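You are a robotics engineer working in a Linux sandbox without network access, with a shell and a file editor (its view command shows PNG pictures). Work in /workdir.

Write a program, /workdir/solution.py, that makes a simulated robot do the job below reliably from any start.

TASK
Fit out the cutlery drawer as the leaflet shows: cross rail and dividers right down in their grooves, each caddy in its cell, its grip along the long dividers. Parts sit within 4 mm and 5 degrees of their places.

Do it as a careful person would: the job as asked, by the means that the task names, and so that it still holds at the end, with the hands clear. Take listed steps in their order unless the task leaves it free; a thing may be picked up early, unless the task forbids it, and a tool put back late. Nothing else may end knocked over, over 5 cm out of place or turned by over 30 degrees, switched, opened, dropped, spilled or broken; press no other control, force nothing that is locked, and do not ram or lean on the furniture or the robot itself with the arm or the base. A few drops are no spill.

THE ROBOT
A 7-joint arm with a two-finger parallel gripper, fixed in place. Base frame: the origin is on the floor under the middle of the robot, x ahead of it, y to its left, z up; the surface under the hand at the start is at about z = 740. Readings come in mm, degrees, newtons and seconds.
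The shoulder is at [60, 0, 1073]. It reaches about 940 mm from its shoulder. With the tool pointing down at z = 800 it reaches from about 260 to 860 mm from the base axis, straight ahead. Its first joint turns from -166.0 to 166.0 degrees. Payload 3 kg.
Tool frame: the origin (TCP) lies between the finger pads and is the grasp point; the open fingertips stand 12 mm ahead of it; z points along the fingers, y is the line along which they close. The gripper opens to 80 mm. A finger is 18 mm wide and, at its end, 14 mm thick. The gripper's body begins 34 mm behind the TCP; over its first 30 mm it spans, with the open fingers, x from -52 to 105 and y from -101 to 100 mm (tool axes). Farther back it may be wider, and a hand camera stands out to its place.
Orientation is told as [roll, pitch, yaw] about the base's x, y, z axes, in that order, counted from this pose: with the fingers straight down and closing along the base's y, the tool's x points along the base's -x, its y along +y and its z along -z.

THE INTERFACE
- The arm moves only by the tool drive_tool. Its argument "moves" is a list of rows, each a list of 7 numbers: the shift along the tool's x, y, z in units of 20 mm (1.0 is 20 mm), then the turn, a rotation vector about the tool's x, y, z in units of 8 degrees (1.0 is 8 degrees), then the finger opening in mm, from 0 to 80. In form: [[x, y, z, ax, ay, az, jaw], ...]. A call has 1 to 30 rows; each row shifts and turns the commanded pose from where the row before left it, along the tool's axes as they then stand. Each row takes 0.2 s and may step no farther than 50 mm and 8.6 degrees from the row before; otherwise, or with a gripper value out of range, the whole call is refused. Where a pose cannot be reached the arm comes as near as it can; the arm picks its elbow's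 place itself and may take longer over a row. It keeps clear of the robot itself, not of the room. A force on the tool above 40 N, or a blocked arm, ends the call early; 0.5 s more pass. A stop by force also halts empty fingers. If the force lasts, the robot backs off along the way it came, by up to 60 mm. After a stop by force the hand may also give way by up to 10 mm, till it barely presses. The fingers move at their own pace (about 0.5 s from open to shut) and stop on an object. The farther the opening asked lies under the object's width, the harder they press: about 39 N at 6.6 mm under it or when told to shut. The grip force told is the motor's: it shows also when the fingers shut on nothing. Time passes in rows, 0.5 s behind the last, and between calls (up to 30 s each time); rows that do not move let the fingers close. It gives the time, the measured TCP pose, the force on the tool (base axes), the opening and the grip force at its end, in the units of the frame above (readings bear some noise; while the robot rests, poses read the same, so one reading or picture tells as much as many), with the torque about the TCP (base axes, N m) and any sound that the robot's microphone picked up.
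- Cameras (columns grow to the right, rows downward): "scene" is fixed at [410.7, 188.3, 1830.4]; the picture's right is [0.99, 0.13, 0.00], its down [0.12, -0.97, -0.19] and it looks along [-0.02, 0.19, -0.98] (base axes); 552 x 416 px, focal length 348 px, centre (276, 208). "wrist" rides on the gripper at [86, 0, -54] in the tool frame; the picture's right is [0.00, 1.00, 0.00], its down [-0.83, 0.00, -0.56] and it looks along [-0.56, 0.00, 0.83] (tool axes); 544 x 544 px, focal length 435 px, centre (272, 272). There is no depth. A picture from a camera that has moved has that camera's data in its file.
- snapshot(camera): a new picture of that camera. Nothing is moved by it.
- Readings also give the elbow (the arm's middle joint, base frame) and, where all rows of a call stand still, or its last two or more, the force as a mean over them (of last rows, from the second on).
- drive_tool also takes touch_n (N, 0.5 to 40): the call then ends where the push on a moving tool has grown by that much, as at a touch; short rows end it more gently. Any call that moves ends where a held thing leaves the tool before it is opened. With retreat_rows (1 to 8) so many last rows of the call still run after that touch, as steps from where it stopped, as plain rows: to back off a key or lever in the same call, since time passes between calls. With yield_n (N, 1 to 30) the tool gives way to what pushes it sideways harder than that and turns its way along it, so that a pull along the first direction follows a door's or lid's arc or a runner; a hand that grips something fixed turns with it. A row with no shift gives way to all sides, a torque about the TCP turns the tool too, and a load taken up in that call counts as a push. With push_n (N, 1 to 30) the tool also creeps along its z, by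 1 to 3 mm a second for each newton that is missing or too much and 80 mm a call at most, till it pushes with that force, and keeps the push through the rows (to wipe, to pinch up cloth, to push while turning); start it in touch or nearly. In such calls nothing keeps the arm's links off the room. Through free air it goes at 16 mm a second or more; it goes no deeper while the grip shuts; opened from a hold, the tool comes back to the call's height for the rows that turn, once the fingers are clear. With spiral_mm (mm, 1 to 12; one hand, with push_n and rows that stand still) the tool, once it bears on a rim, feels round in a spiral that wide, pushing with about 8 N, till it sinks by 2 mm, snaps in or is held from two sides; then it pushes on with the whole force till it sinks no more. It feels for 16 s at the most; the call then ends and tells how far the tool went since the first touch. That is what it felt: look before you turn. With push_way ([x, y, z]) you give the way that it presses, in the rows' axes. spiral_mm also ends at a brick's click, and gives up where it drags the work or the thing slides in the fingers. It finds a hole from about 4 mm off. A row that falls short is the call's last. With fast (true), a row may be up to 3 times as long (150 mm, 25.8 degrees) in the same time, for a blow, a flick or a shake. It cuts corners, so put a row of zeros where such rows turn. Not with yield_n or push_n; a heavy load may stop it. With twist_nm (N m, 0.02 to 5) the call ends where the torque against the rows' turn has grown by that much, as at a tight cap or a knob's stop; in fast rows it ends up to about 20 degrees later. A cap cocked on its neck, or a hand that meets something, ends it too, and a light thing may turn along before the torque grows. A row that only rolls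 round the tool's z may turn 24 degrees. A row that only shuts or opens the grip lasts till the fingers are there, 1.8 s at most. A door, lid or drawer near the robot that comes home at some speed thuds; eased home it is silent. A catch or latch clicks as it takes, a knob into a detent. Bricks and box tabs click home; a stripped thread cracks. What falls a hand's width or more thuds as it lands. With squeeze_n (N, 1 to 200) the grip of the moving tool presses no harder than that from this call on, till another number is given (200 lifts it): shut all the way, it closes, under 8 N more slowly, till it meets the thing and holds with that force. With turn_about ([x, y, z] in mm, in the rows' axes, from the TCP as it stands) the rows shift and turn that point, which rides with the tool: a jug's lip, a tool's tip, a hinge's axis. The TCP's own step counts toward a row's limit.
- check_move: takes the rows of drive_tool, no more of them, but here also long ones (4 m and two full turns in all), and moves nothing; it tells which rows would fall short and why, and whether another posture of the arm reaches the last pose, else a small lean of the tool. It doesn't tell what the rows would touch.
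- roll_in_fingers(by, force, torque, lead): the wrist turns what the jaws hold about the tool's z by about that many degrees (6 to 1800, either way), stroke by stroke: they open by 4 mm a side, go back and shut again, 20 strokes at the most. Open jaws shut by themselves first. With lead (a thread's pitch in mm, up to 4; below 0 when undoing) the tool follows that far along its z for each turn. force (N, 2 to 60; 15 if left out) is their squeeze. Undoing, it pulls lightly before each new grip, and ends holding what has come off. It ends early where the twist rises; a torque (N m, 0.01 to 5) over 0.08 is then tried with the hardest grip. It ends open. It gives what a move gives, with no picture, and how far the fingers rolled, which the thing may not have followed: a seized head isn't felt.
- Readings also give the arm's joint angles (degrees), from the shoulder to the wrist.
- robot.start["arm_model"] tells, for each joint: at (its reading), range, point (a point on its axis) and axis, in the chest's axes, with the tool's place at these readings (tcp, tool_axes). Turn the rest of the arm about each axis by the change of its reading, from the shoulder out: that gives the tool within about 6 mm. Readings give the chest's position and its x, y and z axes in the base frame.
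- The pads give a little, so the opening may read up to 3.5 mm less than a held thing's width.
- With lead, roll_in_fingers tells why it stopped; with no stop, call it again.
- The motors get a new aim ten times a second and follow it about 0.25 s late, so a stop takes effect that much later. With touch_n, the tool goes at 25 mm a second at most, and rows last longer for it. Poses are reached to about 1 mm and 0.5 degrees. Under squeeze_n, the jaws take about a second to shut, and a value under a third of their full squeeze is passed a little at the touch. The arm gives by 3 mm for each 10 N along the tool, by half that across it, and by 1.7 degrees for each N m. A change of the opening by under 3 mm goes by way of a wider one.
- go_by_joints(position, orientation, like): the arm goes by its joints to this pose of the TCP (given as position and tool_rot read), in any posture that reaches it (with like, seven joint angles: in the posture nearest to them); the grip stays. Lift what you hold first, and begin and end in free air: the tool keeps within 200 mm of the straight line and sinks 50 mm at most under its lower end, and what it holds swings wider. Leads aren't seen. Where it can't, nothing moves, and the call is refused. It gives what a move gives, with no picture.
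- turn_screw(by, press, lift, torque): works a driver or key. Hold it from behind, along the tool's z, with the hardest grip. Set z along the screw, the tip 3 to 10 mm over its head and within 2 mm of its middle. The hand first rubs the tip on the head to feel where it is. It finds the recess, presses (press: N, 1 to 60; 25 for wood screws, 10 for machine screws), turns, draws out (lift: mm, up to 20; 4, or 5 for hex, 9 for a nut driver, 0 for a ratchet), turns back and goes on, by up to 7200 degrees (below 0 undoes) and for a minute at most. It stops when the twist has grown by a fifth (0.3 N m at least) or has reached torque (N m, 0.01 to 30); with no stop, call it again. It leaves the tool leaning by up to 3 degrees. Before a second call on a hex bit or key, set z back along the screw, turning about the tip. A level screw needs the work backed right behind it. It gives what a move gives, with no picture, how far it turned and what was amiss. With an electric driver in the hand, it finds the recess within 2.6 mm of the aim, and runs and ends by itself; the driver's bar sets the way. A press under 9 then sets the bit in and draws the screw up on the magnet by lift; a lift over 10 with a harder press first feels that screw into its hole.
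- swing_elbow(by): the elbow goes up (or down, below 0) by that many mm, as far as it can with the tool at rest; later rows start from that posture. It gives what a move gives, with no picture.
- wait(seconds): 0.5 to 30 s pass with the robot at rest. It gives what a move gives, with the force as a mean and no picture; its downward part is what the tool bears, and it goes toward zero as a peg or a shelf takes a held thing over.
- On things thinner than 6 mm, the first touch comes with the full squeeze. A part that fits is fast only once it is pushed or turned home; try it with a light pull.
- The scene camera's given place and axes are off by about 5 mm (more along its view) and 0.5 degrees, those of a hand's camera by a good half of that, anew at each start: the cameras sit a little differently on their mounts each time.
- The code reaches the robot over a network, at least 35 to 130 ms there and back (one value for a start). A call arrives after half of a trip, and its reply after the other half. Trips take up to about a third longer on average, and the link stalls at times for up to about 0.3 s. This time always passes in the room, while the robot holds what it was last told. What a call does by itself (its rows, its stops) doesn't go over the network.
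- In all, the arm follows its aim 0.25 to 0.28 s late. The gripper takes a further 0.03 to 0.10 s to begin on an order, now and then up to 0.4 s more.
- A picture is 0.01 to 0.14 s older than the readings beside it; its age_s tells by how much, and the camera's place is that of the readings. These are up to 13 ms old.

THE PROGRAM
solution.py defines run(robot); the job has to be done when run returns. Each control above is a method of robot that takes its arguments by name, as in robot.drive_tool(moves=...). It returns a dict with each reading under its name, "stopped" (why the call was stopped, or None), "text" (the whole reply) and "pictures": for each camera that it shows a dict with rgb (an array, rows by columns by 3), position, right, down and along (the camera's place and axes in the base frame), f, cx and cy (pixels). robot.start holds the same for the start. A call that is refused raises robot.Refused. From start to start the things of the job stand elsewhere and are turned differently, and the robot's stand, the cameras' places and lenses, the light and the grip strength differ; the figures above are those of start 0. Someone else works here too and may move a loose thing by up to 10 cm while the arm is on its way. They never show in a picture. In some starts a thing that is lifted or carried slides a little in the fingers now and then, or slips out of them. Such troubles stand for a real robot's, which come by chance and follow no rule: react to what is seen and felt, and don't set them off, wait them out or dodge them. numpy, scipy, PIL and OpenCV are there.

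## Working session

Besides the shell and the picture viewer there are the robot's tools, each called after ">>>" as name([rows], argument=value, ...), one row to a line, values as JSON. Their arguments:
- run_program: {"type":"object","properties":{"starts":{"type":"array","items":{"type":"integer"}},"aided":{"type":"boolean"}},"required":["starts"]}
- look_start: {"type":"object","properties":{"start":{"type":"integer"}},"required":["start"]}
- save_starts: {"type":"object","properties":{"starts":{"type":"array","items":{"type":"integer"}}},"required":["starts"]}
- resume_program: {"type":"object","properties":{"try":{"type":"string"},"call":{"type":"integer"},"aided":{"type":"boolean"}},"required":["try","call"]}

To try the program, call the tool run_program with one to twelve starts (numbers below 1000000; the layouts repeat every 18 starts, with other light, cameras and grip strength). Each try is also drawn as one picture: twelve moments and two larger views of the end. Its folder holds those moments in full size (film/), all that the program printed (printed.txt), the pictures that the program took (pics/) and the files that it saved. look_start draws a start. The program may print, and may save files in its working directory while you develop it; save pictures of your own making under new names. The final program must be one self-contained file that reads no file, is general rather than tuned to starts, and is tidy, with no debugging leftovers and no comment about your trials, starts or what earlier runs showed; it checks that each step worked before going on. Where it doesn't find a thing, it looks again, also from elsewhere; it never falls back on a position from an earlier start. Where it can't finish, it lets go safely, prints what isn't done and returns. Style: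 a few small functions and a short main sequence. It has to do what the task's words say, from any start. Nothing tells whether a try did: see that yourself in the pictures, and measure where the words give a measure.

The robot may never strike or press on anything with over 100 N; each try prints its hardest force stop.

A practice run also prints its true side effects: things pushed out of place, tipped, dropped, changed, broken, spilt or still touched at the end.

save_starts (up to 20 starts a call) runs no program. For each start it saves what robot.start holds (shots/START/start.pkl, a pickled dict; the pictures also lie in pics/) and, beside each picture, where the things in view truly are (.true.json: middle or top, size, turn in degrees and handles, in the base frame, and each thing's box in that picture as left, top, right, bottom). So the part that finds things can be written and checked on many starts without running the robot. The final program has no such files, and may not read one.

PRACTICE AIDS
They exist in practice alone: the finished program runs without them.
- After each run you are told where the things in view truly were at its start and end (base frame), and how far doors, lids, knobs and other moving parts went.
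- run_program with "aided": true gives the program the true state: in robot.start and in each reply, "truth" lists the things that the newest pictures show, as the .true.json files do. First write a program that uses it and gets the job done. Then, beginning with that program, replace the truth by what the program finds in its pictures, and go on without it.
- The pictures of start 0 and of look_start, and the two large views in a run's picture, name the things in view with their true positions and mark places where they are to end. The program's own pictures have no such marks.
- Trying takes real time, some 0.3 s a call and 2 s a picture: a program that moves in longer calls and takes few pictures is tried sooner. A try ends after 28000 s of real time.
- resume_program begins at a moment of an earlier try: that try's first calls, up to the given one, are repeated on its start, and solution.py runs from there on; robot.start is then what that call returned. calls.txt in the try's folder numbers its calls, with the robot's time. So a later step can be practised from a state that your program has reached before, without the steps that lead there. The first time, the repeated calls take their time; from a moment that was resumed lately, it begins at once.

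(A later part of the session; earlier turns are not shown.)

View /workdir/pics/m0.png

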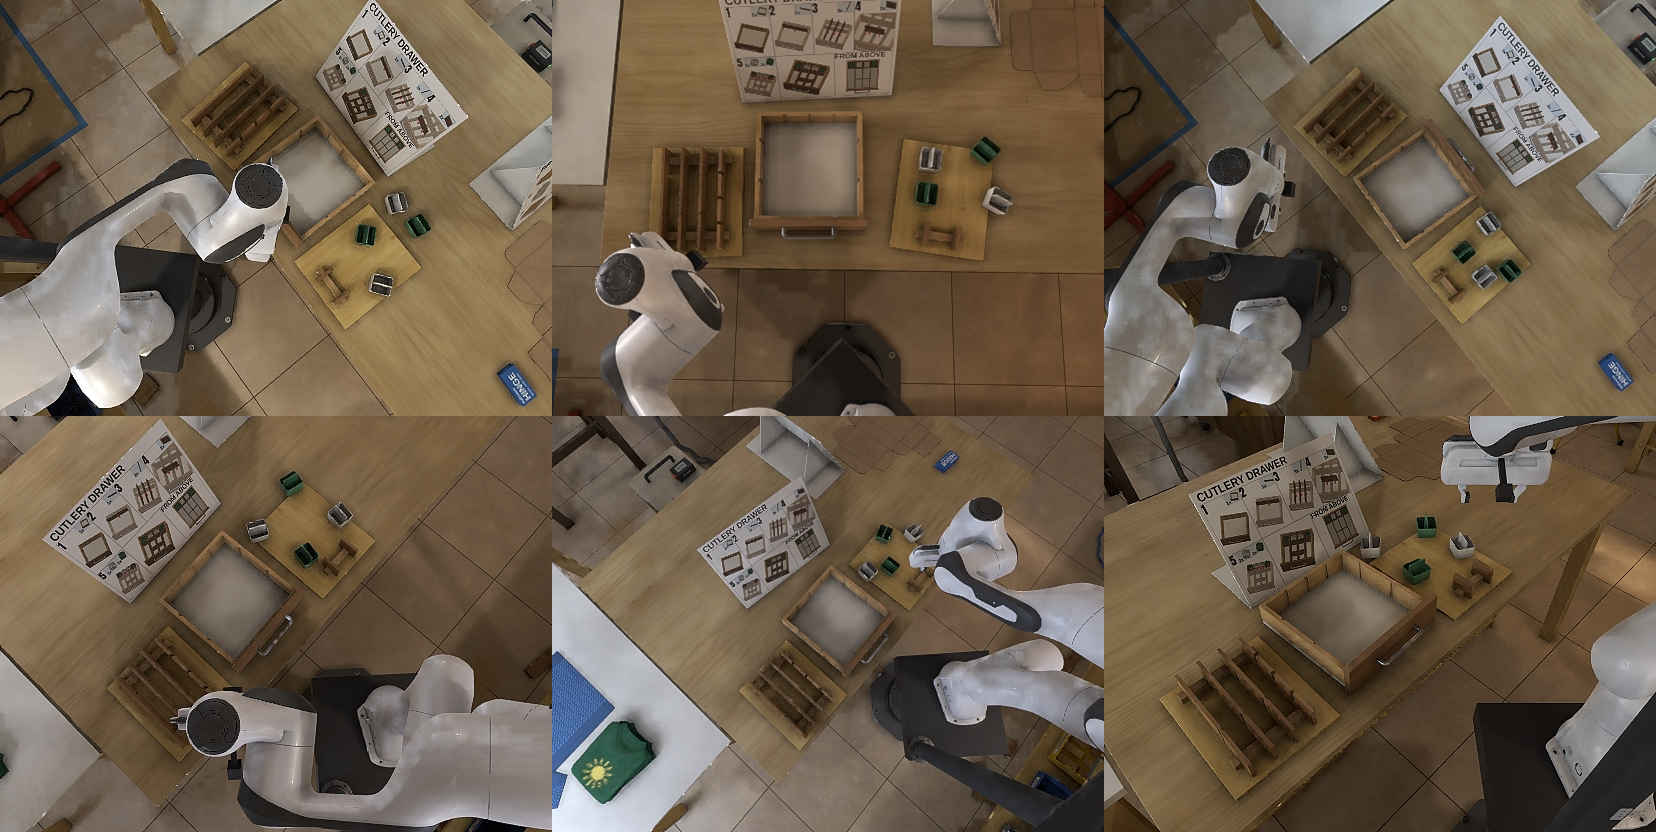

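View /workdir/pics/m1.png

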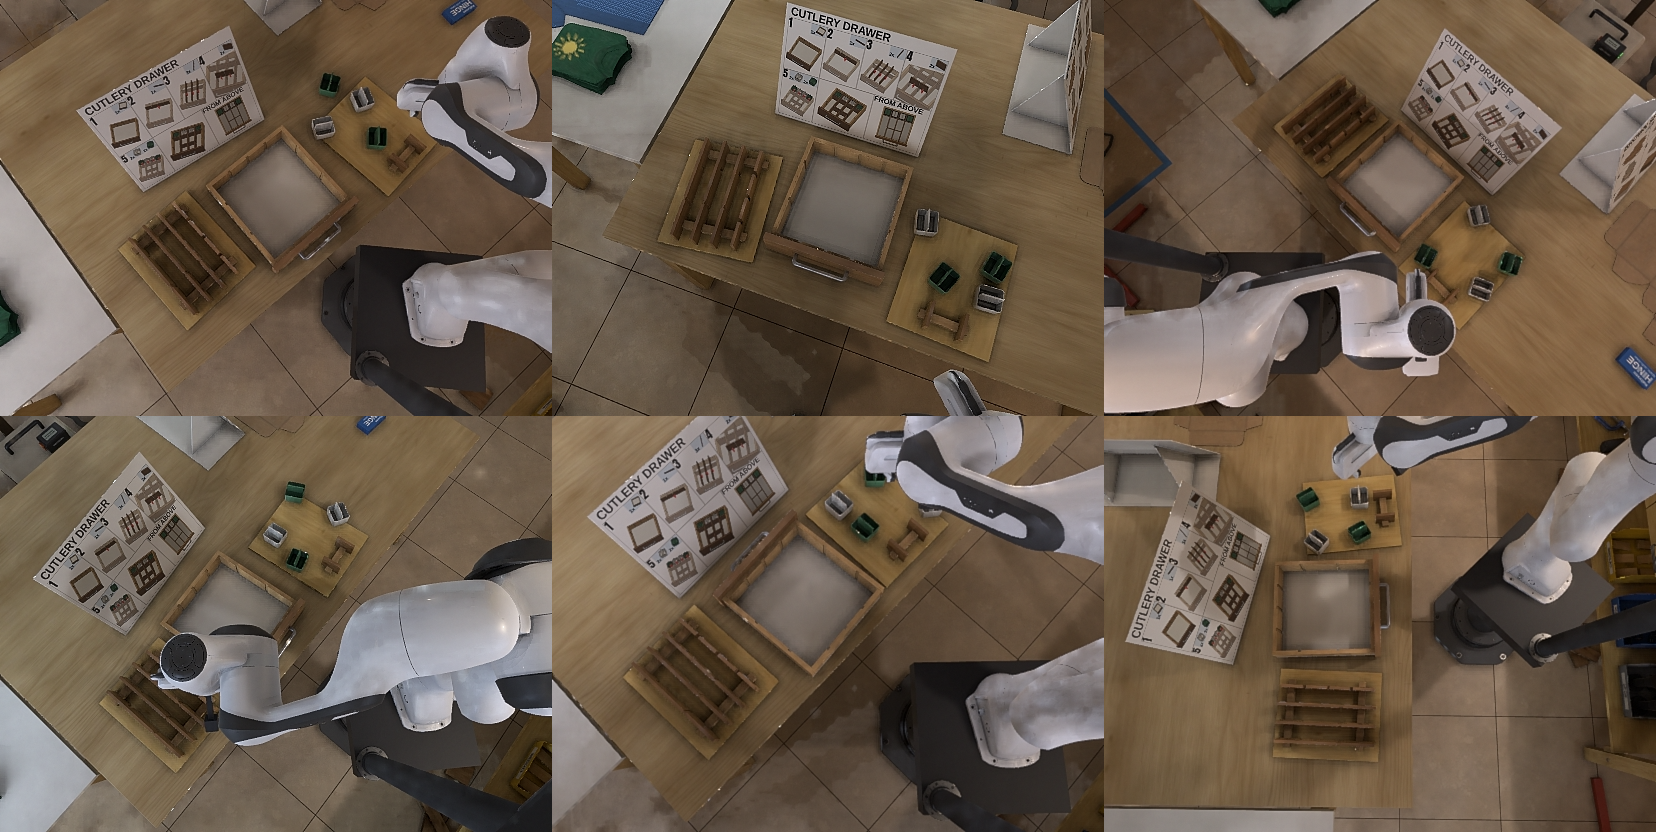

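View /workdir/pics/m2.png

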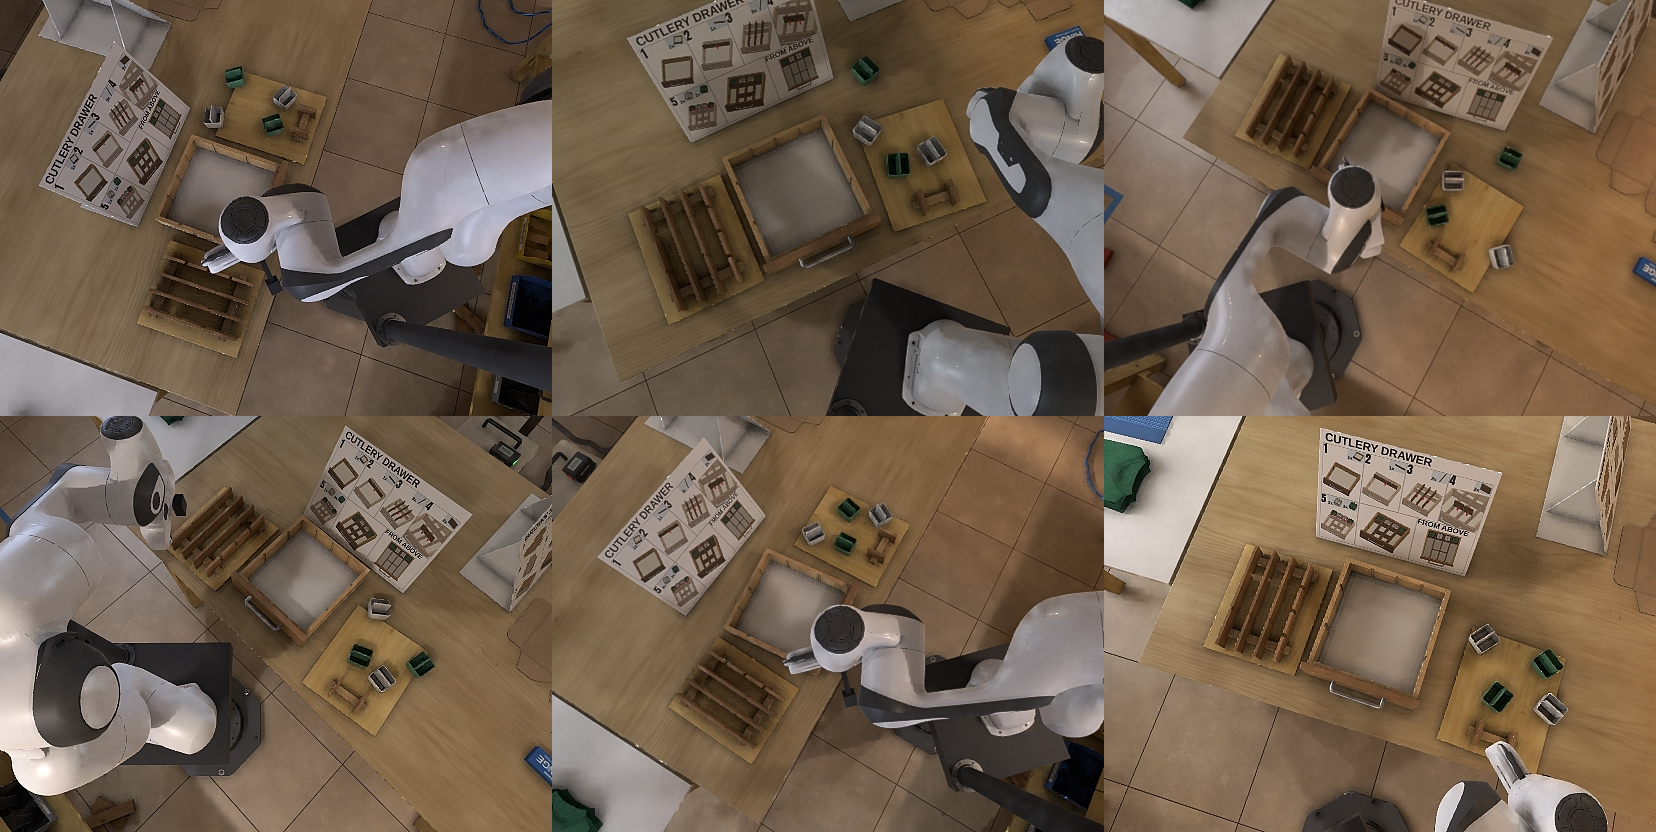

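```bash
cd /workdir; mkdir -p dev; cat > solution.py <<'E'
import numpy as np, pickle
from scipy.spatial.transform import Rotation as Rot
R0=np.diag([-1.,1,-1])
def rot_of(rpy): return Rot.from_euler('xyz',rpy,degrees=True).as_matrix()@R0
class Arm:
    def __init__(s,robot):
        s.r=robot; s.take(robot.start); s.jaw=80
    def take(s,o):
        s.o=o; s.p=np.array(o['position']); s.R=rot_of(o['tool_rot']); return o
    def go(s,p,R,jaw=None,step=45,**kw):
        if jaw is not None: s.jaw=jaw
        rv=Rot.from_matrix(s.R.T@R).as_rotvec()
        n=int(max(1,np.ceil(np.linalg.norm(p-s.p)/step),np.ceil(np.degrees(np.linalg.norm(rv))/8)))
        rows=[];Rk=s.R
        for k in range(n):
            rows.append([*(Rk.T@(p-s.p)/n/20),*(np.degrees(rv)/n/8),s.jaw])
            Rk=Rk@Rot.from_rotvec(rv/n).as_matrix()
        o=s.take(s.r.drive_tool(moves=[[float(v) for v in r] for r in rows],**kw))
        print('go',np.round(p,1),'->',o['position'],o['tool_rot'],o['stopped'],list(o['pictures']) if 'pictures' in o else None)
        return o
CAM=np.array([86,0,-54.]);
def look(arm,target,yaw,dist,elev):
    # camera looks at target from dist with elevation elev
    pitch=elev-55.8
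    R=Rot.from_euler('z',yaw,degrees=True).as_matrix()@Rot.from_euler('y',pitch,degrees=True).as_matrix()@R0
    al=R@np.array([-0.562,0,0.827])
    c=np.array(target)-al*dist
    return arm.go(c-R@CAM,R)
def run(robot):
    arm=Arm(robot)
    T={}
    for t in robot.start['truth']['things'] if isinstance(robot.start['truth'],dict) else robot.start['truth']:
        T.setdefault(t['name'],[]).append(t)
    print(robot.start['truth'])
    D=np.array(T['cutlery drawer box'][0]['centre'])
    u=np.array([.707,.707,0]); v=np.array([-.707,.707,0])
    o=look(arm,D+u*290+[0,0,60],45,380,45)
    print(o['text']); print(o.keys())
    o=look(arm,D+u*290+[0,0,60]+v*70,45,280,45)
    o=look(arm,D+u*290+[0,0,60]-v*70,45,280,45)
    o=look(arm,D,45,380,80)
    o=look(arm,D,45,330,56)
    o=look(arm,T['notched cross rail'][0]['centre']+v*60,45,330,80)
    o=look(arm,T['notched cross rail'][0]['centre']+v*60,100,300,56)
    o=look(arm,D,90,380,56)
    o=look(arm,T['short divider'][0]['centre']+u*100-v*40,45,330,80)
    o=look(arm,T['short divider'][0]['centre']-v*40,20,200,56)
    o=look(arm,T['green caddy'][0]['centre'],20,200,56)
E
```

```text
(no output)
```

>>> run_program(starts=[4], aided=true)

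```text
start 4: the program ran to its end; ended at 19 s after 11 calls; force stops 0; side effects: none; picture: runs/003_start4/film.png
truly, at the start (base frame, mm): cutlery drawer box middle [299.0, 410.0, 782.0], turned -44.0 degrees; notched cross rail middle [109.0, 551.0, 774.0], turned 44.0 degrees; long divider middle [4.0, 658.0, 774.0], turned 44.0 degrees; long divider middle [39.0, 622.0, 774.0], turned 44.0 degrees; long divider middle [74.0, 586.0, 774.0], turned 44.0 degrees; short divider middle [425.0, 121.0, 774.0], turned 46.0 degrees; short divider middle [483.0, 66.0, 774.0], turned 46.0 degrees; green caddy middle [511.0, 206.0, 775.0], turned 135.0 degrees; white caddy middle [654.0, 91.0, 772.0], turned 36.0 degrees; white caddy middle [497.0, 294.0, 775.0], turned -50.0 degrees; green caddy middle [653.0, 213.0, 775.0], turned 62.0 degrees; cutlery drawer parts board middle [527.0, 169.0, 752.0], turned -44.0 degrees
truly, at the end (base frame, mm): cutlery drawer box middle [299.0, 410.0, 782.0], turned -44.0 degrees; notched cross rail middle [109.0, 551.0, 774.0], turned 44.0 degrees; long divider middle [4.0, 658.0, 774.0], turned 44.0 degrees; long divider middle [39.0, 622.0, 774.0], turned 44.0 degrees; long divider middle [74.0, 586.0, 774.0], turned 44.0 degrees; short divider middle [425.0, 121.0, 774.0], turned 46.0 degrees; short divider middle [483.0, 66.0, 774.0], turned 46.0 degrees; green caddy middle [511.0, 206.0, 775.0], turned 135.0 degrees; white caddy middle [654.0, 91.0, 772.0], turned 36.0 degrees; white caddy middle [497.0, 294.0, 775.0], turned -50.0 degrees; green caddy middle [653.0, 213.0, 775.0], turned 62.0 degrees; cutlery drawer parts board middle [527.0, 169.0, 752.0], turned -44.0 degrees
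ider', 'centre': [425.0, 121.0, 774.0], 'size': [61.0, 8.0, 50.0], 'yaw': 46.0, 'tilt': 0, 'foot_top_z': [749.0, 799.0]}, {'name': 'short divider', 'centre': [483.0, 66.0, 774.0], 'size': [61.0, 8.0, 50.0], 'yaw': 46.0, 'tilt': 0, 'foot_top_z': [749.0, 799.0]}, {'name': 'green caddy', 'centre': [511.0, 206.0, 775.0], 'size': [55.0, 59.0, 52.0], 'yaw': 135.0, 'tilt': 0, 'foot_top_z': [749.0, 801.0]}, {'name': 'white caddy', 'centre': [654.0, 91.0, 772.0], 'size': [55.0, 59.0, 52.0], 'yaw': 36.0, 'tilt': 11, 'foot_top_z': [740.0, 803.0]}, {'name': 'white caddy', 'centre': [497.0, 294.0, 775.0], 'size': [55.0, 59.0, 52.0], 'yaw': -50.0, 'tilt': 0, 'foot_top_z': [749.0, 801.0]}, {'name': 'green caddy', 'centre': [653.0, 213.0, 775.0], 'size': [55.0, 59.0, 52.0], 'yaw': 62.0, 'tilt': 0, 'foot_top_z': [749.0, 801.0]}, {'name': 'cutlery drawer parts board', 'centre': [527.0, 169.0, 752.0], 'size': [250.0, 300.0, 25.0], 'yaw': -44.0, 'tilt': 0, 'foot_top_z': [740.0, 765.0]}]
go [ 380.9  491.9 1073.7] -> [381.8, 491.9, 1073.6] [0.2, -10.7, 44.9] None []
time: 2.5
position: [381.8, 491.9, 1073.6]
tool_rot: [0.2, -10.7, 44.9]
ft_force: [0.3, -0.4, 0.1]
wrist_torque: [0.02, -0.02, -0.02]
gripper_width: 79.8
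grip_force: 0.1
joint angles: [37.0, 1.7, 20.4, 119.1, -3.6, 48.8, 14.5]
elbow: [113.8, 75.7, 1387.2]
joints allow a turn about the tool's z of: [100.0, -220.0]
chest position: [-0.1, -0.2, 1073.0]
chest axes: [[1.0, 0.0001, 0.0], [-0.0001, 1.0, 0.0], [0.0, 0.0, 1.0]]
dict_keys(['stopped', 'text', 'time', 'position', 'tool_rot', 'ft_force', 'wrist_torque', 'gripper_width', 'grip_force', 'joint angles', 'elbow', "joints allow a turn about the tool's z of", 'chest position', 'chest axes', 'truth', 'pictures'])
go [ 381.4  591.4 1003. ] -> [378.8, 592.1, 1002.9] [-0.3, -10.7, 44.9] None []
go [ 480.4  492.4 1003. ] -> [482.0, 493.3, 1000.9] [0.1, -10.9, 45.2] None []
go [ 292.2  403.2 1071.7] -> [293.7, 402.2, 1072.0] [0.1, 23.7, 45.0] None []
go [ 229.2  340.2 1001.3] -> [227.6, 342.3, 1004.0] [-0.1, 0.6, 44.8] None []
go [  65.9  592.7 1014.4] -> [64.3, 590.0, 1013.7] [-0.3, 24.2, 44.8] None []
go [ 80.8 512.7 968.4] -> [82.5, 512.7, 969.0] [0.4, 0.1, 100.2] None []
go [ 299.   283.3 1042.7] -> [298.8, 283.1, 1041.7] [-0.2, -0.2, 90.1] None []
go [ 523.3  162.7 1014.4] -> [521.5, 161.9, 1012.5] [0.1, 24.6, 44.5] None []
go [428.8  83.8 885.5] -> [431.1, 83.0, 888.5] [-0.1, -0.3, 20.3] None []
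go [486.6 197.1 886.5] -> [485.9, 200.4, 887.1] [-0.1, 0.5, 20.3] None []
```

```bash
cd /workdir; python3 - <<'E'
s=open('solution.py').read()
s=s.replace("    return arm.go(c-R@CAM,R)\n","""    arm.go(c-R@CAM,R)
    o=arm.take(arm.r.wait(seconds=0.5)); print('  settled',o['position'],o['tool_rot'])
    o=arm.r.snapshot(camera='wrist'); print('  snap',o.get('position'),o.get('tool_rot'))
    return o
""").replace("    print(robot.start['truth'])\n","")
open('solution.py','w').write(s)
E
```

```text
(no output)
```

>>> run_program(starts=[4], aided=true)

```text
start 4: the program ran to its end; ended at 33 s after 33 calls; force stops 0; side effects: none; picture: runs/004_start4/film.png
truly, at the start (base frame, mm): cutlery drawer box middle [299.0, 410.0, 782.0], turned -44.0 degrees; notched cross rail middle [109.0, 551.0, 774.0], turned 44.0 degrees; long divider middle [4.0, 658.0, 774.0], turned 44.0 degrees; long divider middle [39.0, 622.0, 774.0], turned 44.0 degrees; long divider middle [74.0, 586.0, 774.0], turned 44.0 degrees; short divider middle [425.0, 121.0, 774.0], turned 46.0 degrees; short divider middle [483.0, 66.0, 774.0], turned 46.0 degrees; green caddy middle [511.0, 206.0, 775.0], turned 135.0 degrees; white caddy middle [654.0, 91.0, 772.0], turned 36.0 degrees; white caddy middle [497.0, 294.0, 775.0], turned -50.0 degrees; green caddy middle [653.0, 213.0, 775.0], turned 62.0 degrees; cutlery drawer parts board middle [527.0, 169.0, 752.0], turned -44.0 degrees
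truly, at the end (base frame, mm): cutlery drawer box middle [299.0, 410.0, 782.0], turned -44.0 degrees; notched cross rail middle [109.0, 551.0, 774.0], turned 44.0 degrees; long divider middle [4.0, 658.0, 774.0], turned 44.0 degrees; long divider middle [39.0, 622.0, 774.0], turned 44.0 degrees; long divider middle [74.0, 586.0, 774.0], turned 44.0 degrees; short divider middle [425.0, 121.0, 774.0], turned 46.0 degrees; short divider middle [483.0, 66.0, 774.0], turned 46.0 degrees; green caddy middle [511.0, 206.0, 775.0], turned 135.0 degrees; white caddy middle [654.0, 91.0, 772.0], turned 36.0 degrees; white caddy middle [497.0, 294.0, 775.0], turned -50.0 degrees; green caddy middle [653.0, 213.0, 775.0], turned 62.0 degrees; cutlery drawer parts board middle [527.0, 169.0, 752.0], turned -44.0 degrees
go [ 380.9  491.9 1073.7] -> [381.2, 491.7, 1074.3] [-0.2, -10.7, 45.1] None []
  settled [381.5, 491.2, 1074.4] [-0.1, -10.8, 45.0]
  snap None None
taken
dict_keys(['stopped', 'text', 'taken', 'truth', 'pictures'])
go [ 381.4  591.4 1003. ] -> [379.4, 592.9, 1001.9] [-0.1, -10.8, 45.0] None []
  settled [379.0, 593.0, 1000.9] [0.0, -10.9, 45.0]
  snap None None
go [ 480.4  492.4 1003. ] -> [481.7, 493.4, 1001.9] [0.2, -10.9, 45.0] None []
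  settled [481.8, 493.6, 1002.0] [0.0, -10.9, 44.9]
  snap None None
go [ 292.2  403.2 1071.7] -> [293.0, 401.9, 1073.6] [0.1, 24.1, 45.3] None []
  settled [293.4, 401.8, 1073.6] [0.2, 24.5, 45.4]
  snap None None
go [ 229.2  340.2 1001.3] -> [228.8, 340.4, 1003.2] [0.1, 0.1, 44.8] None []
  settled [228.1, 340.2, 1003.5] [0.0, 0.0, 44.9]
  snap None None
go [  65.9  592.7 1014.4] -> [66.3, 593.6, 1011.9] [-0.3, 24.4, 44.8] None []
  settled [66.6, 592.3, 1012.2] [0.0, 24.3, 44.9]
  snap None None
go [ 80.8 512.7 968.4] -> [81.3, 513.0, 969.4] [-0.1, 0.1, 100.0] None []
  settled [81.3, 513.0, 969.5] [0.0, 0.1, 99.9]
  snap None None
go [ 299.   283.3 1042.7] -> [299.3, 283.6, 1043.6] [0.2, 0.1, 90.2] None []
  settled [299.0, 284.1, 1043.5] [0.0, 0.3, 90.1]
  snap None None
go [ 523.3  162.7 1014.4] -> [521.6, 162.2, 1012.3] [0.2, 24.2, 44.9] None []
  settled [521.1, 162.5, 1012.2] [0.1, 24.1, 45.1]
  snap None None
go [428.8  83.8 885.5] -> [430.6, 83.0, 888.4] [-0.2, 0.4, 19.8] None []
  settled [430.8, 82.9, 888.6] [-0.2, 0.4, 19.8]
  snap None None
go [486.6 197.1 886.5] -> [486.1, 200.4, 888.4] [-0.2, 0.1, 20.1] None []
  settled [485.8, 199.9, 888.3] [-0.1, -0.1, 20.2]
  snap None None
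```

```bash
cd /workdir; ls runs/004_start4 runs/004_start4/pics; cat runs/004_start4/calls.txt | head -8; cat > dev/mont.py <<'E'
import sys
from PIL import Image
out=sys.argv[1]; cols=int(sys.argv[2]); sc=float(sys.argv[3]); fs=sys.argv[4:]
ims=[Image.open(f).convert('RGB') for f in fs]
ims=[i.resize((int(i.width*sc),int(i.height*sc)),Image.LANCZOS) for i in ims]
W=max(i.width for i in ims);H=max(i.height for i in ims)
M=Image.new('RGB',(W*cols,H*((len(ims)+cols-1)//cols)))
for k,i in enumerate(ims): M.paste(i,((k%cols)*W,(k//cols)*H))
M.save(out)
E
python3 dev/mont.py pics/a.png 2 1.8 $(ls runs/004_start4/pics/*wrist.png | sed -n 3,4p)
```

```text
runs/004_start4:
calls.txt
film
film.png
pics
printed.txt
solution.py

runs/004_start4/pics:
000_scene.json
000_scene.png
000_wrist.json
000_wrist.png
003_wrist.json
003_wrist.png
007_wrist.json
007_wrist.png
010_wrist.json
010_wrist.png
014_wrist.json
014_wrist.png
017_wrist.json
017_wrist.png
021_wrist.json
021_wrist.png
024_wrist.json
024_wrist.png
028_wrist.json
028_wrist.png
031_wrist.json
031_wrist.png
035_wrist.json
035_wrist.png
038_wrist.json
038_wrist.png
1 2.6 s drive_tool
2 3.7 s wait
3 3.8 s snapshot
4 5.0 s drive_tool
5 6.1 s wait
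6 6.2 s snapshot
7 7.6 s drive_tool
8 8.7 s wait
```

View /workdir/pics/a.png

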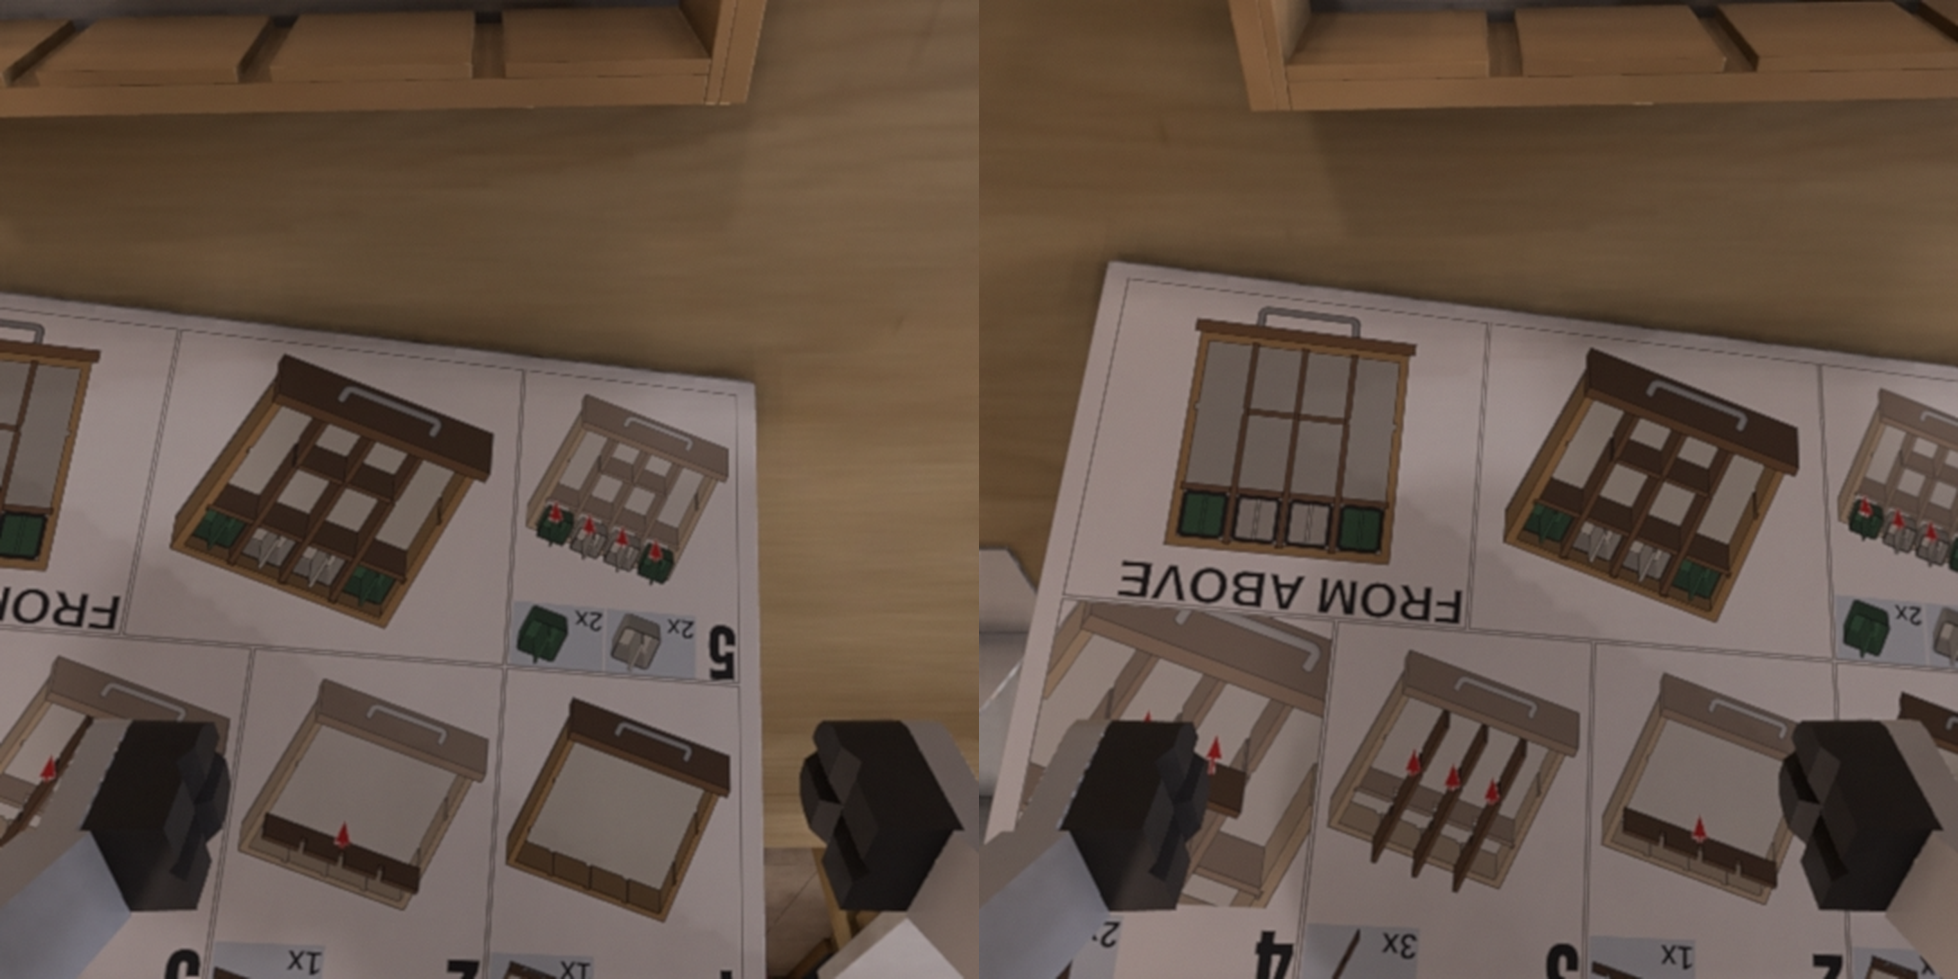

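```bash
cd /workdir; P=runs/004_start4/pics; python3 dev/mont.py pics/a.png 2 1.7 $P/003_wrist.png $P/014_wrist.png $P/017_wrist.png $P/028_wrist.png; python3 dev/mont.py pics/b.png 2 1.7 $P/021_wrist.png $P/024_wrist.png $P/031_wrist.png $P/035_wrist.png
```

```text
(no output)
```

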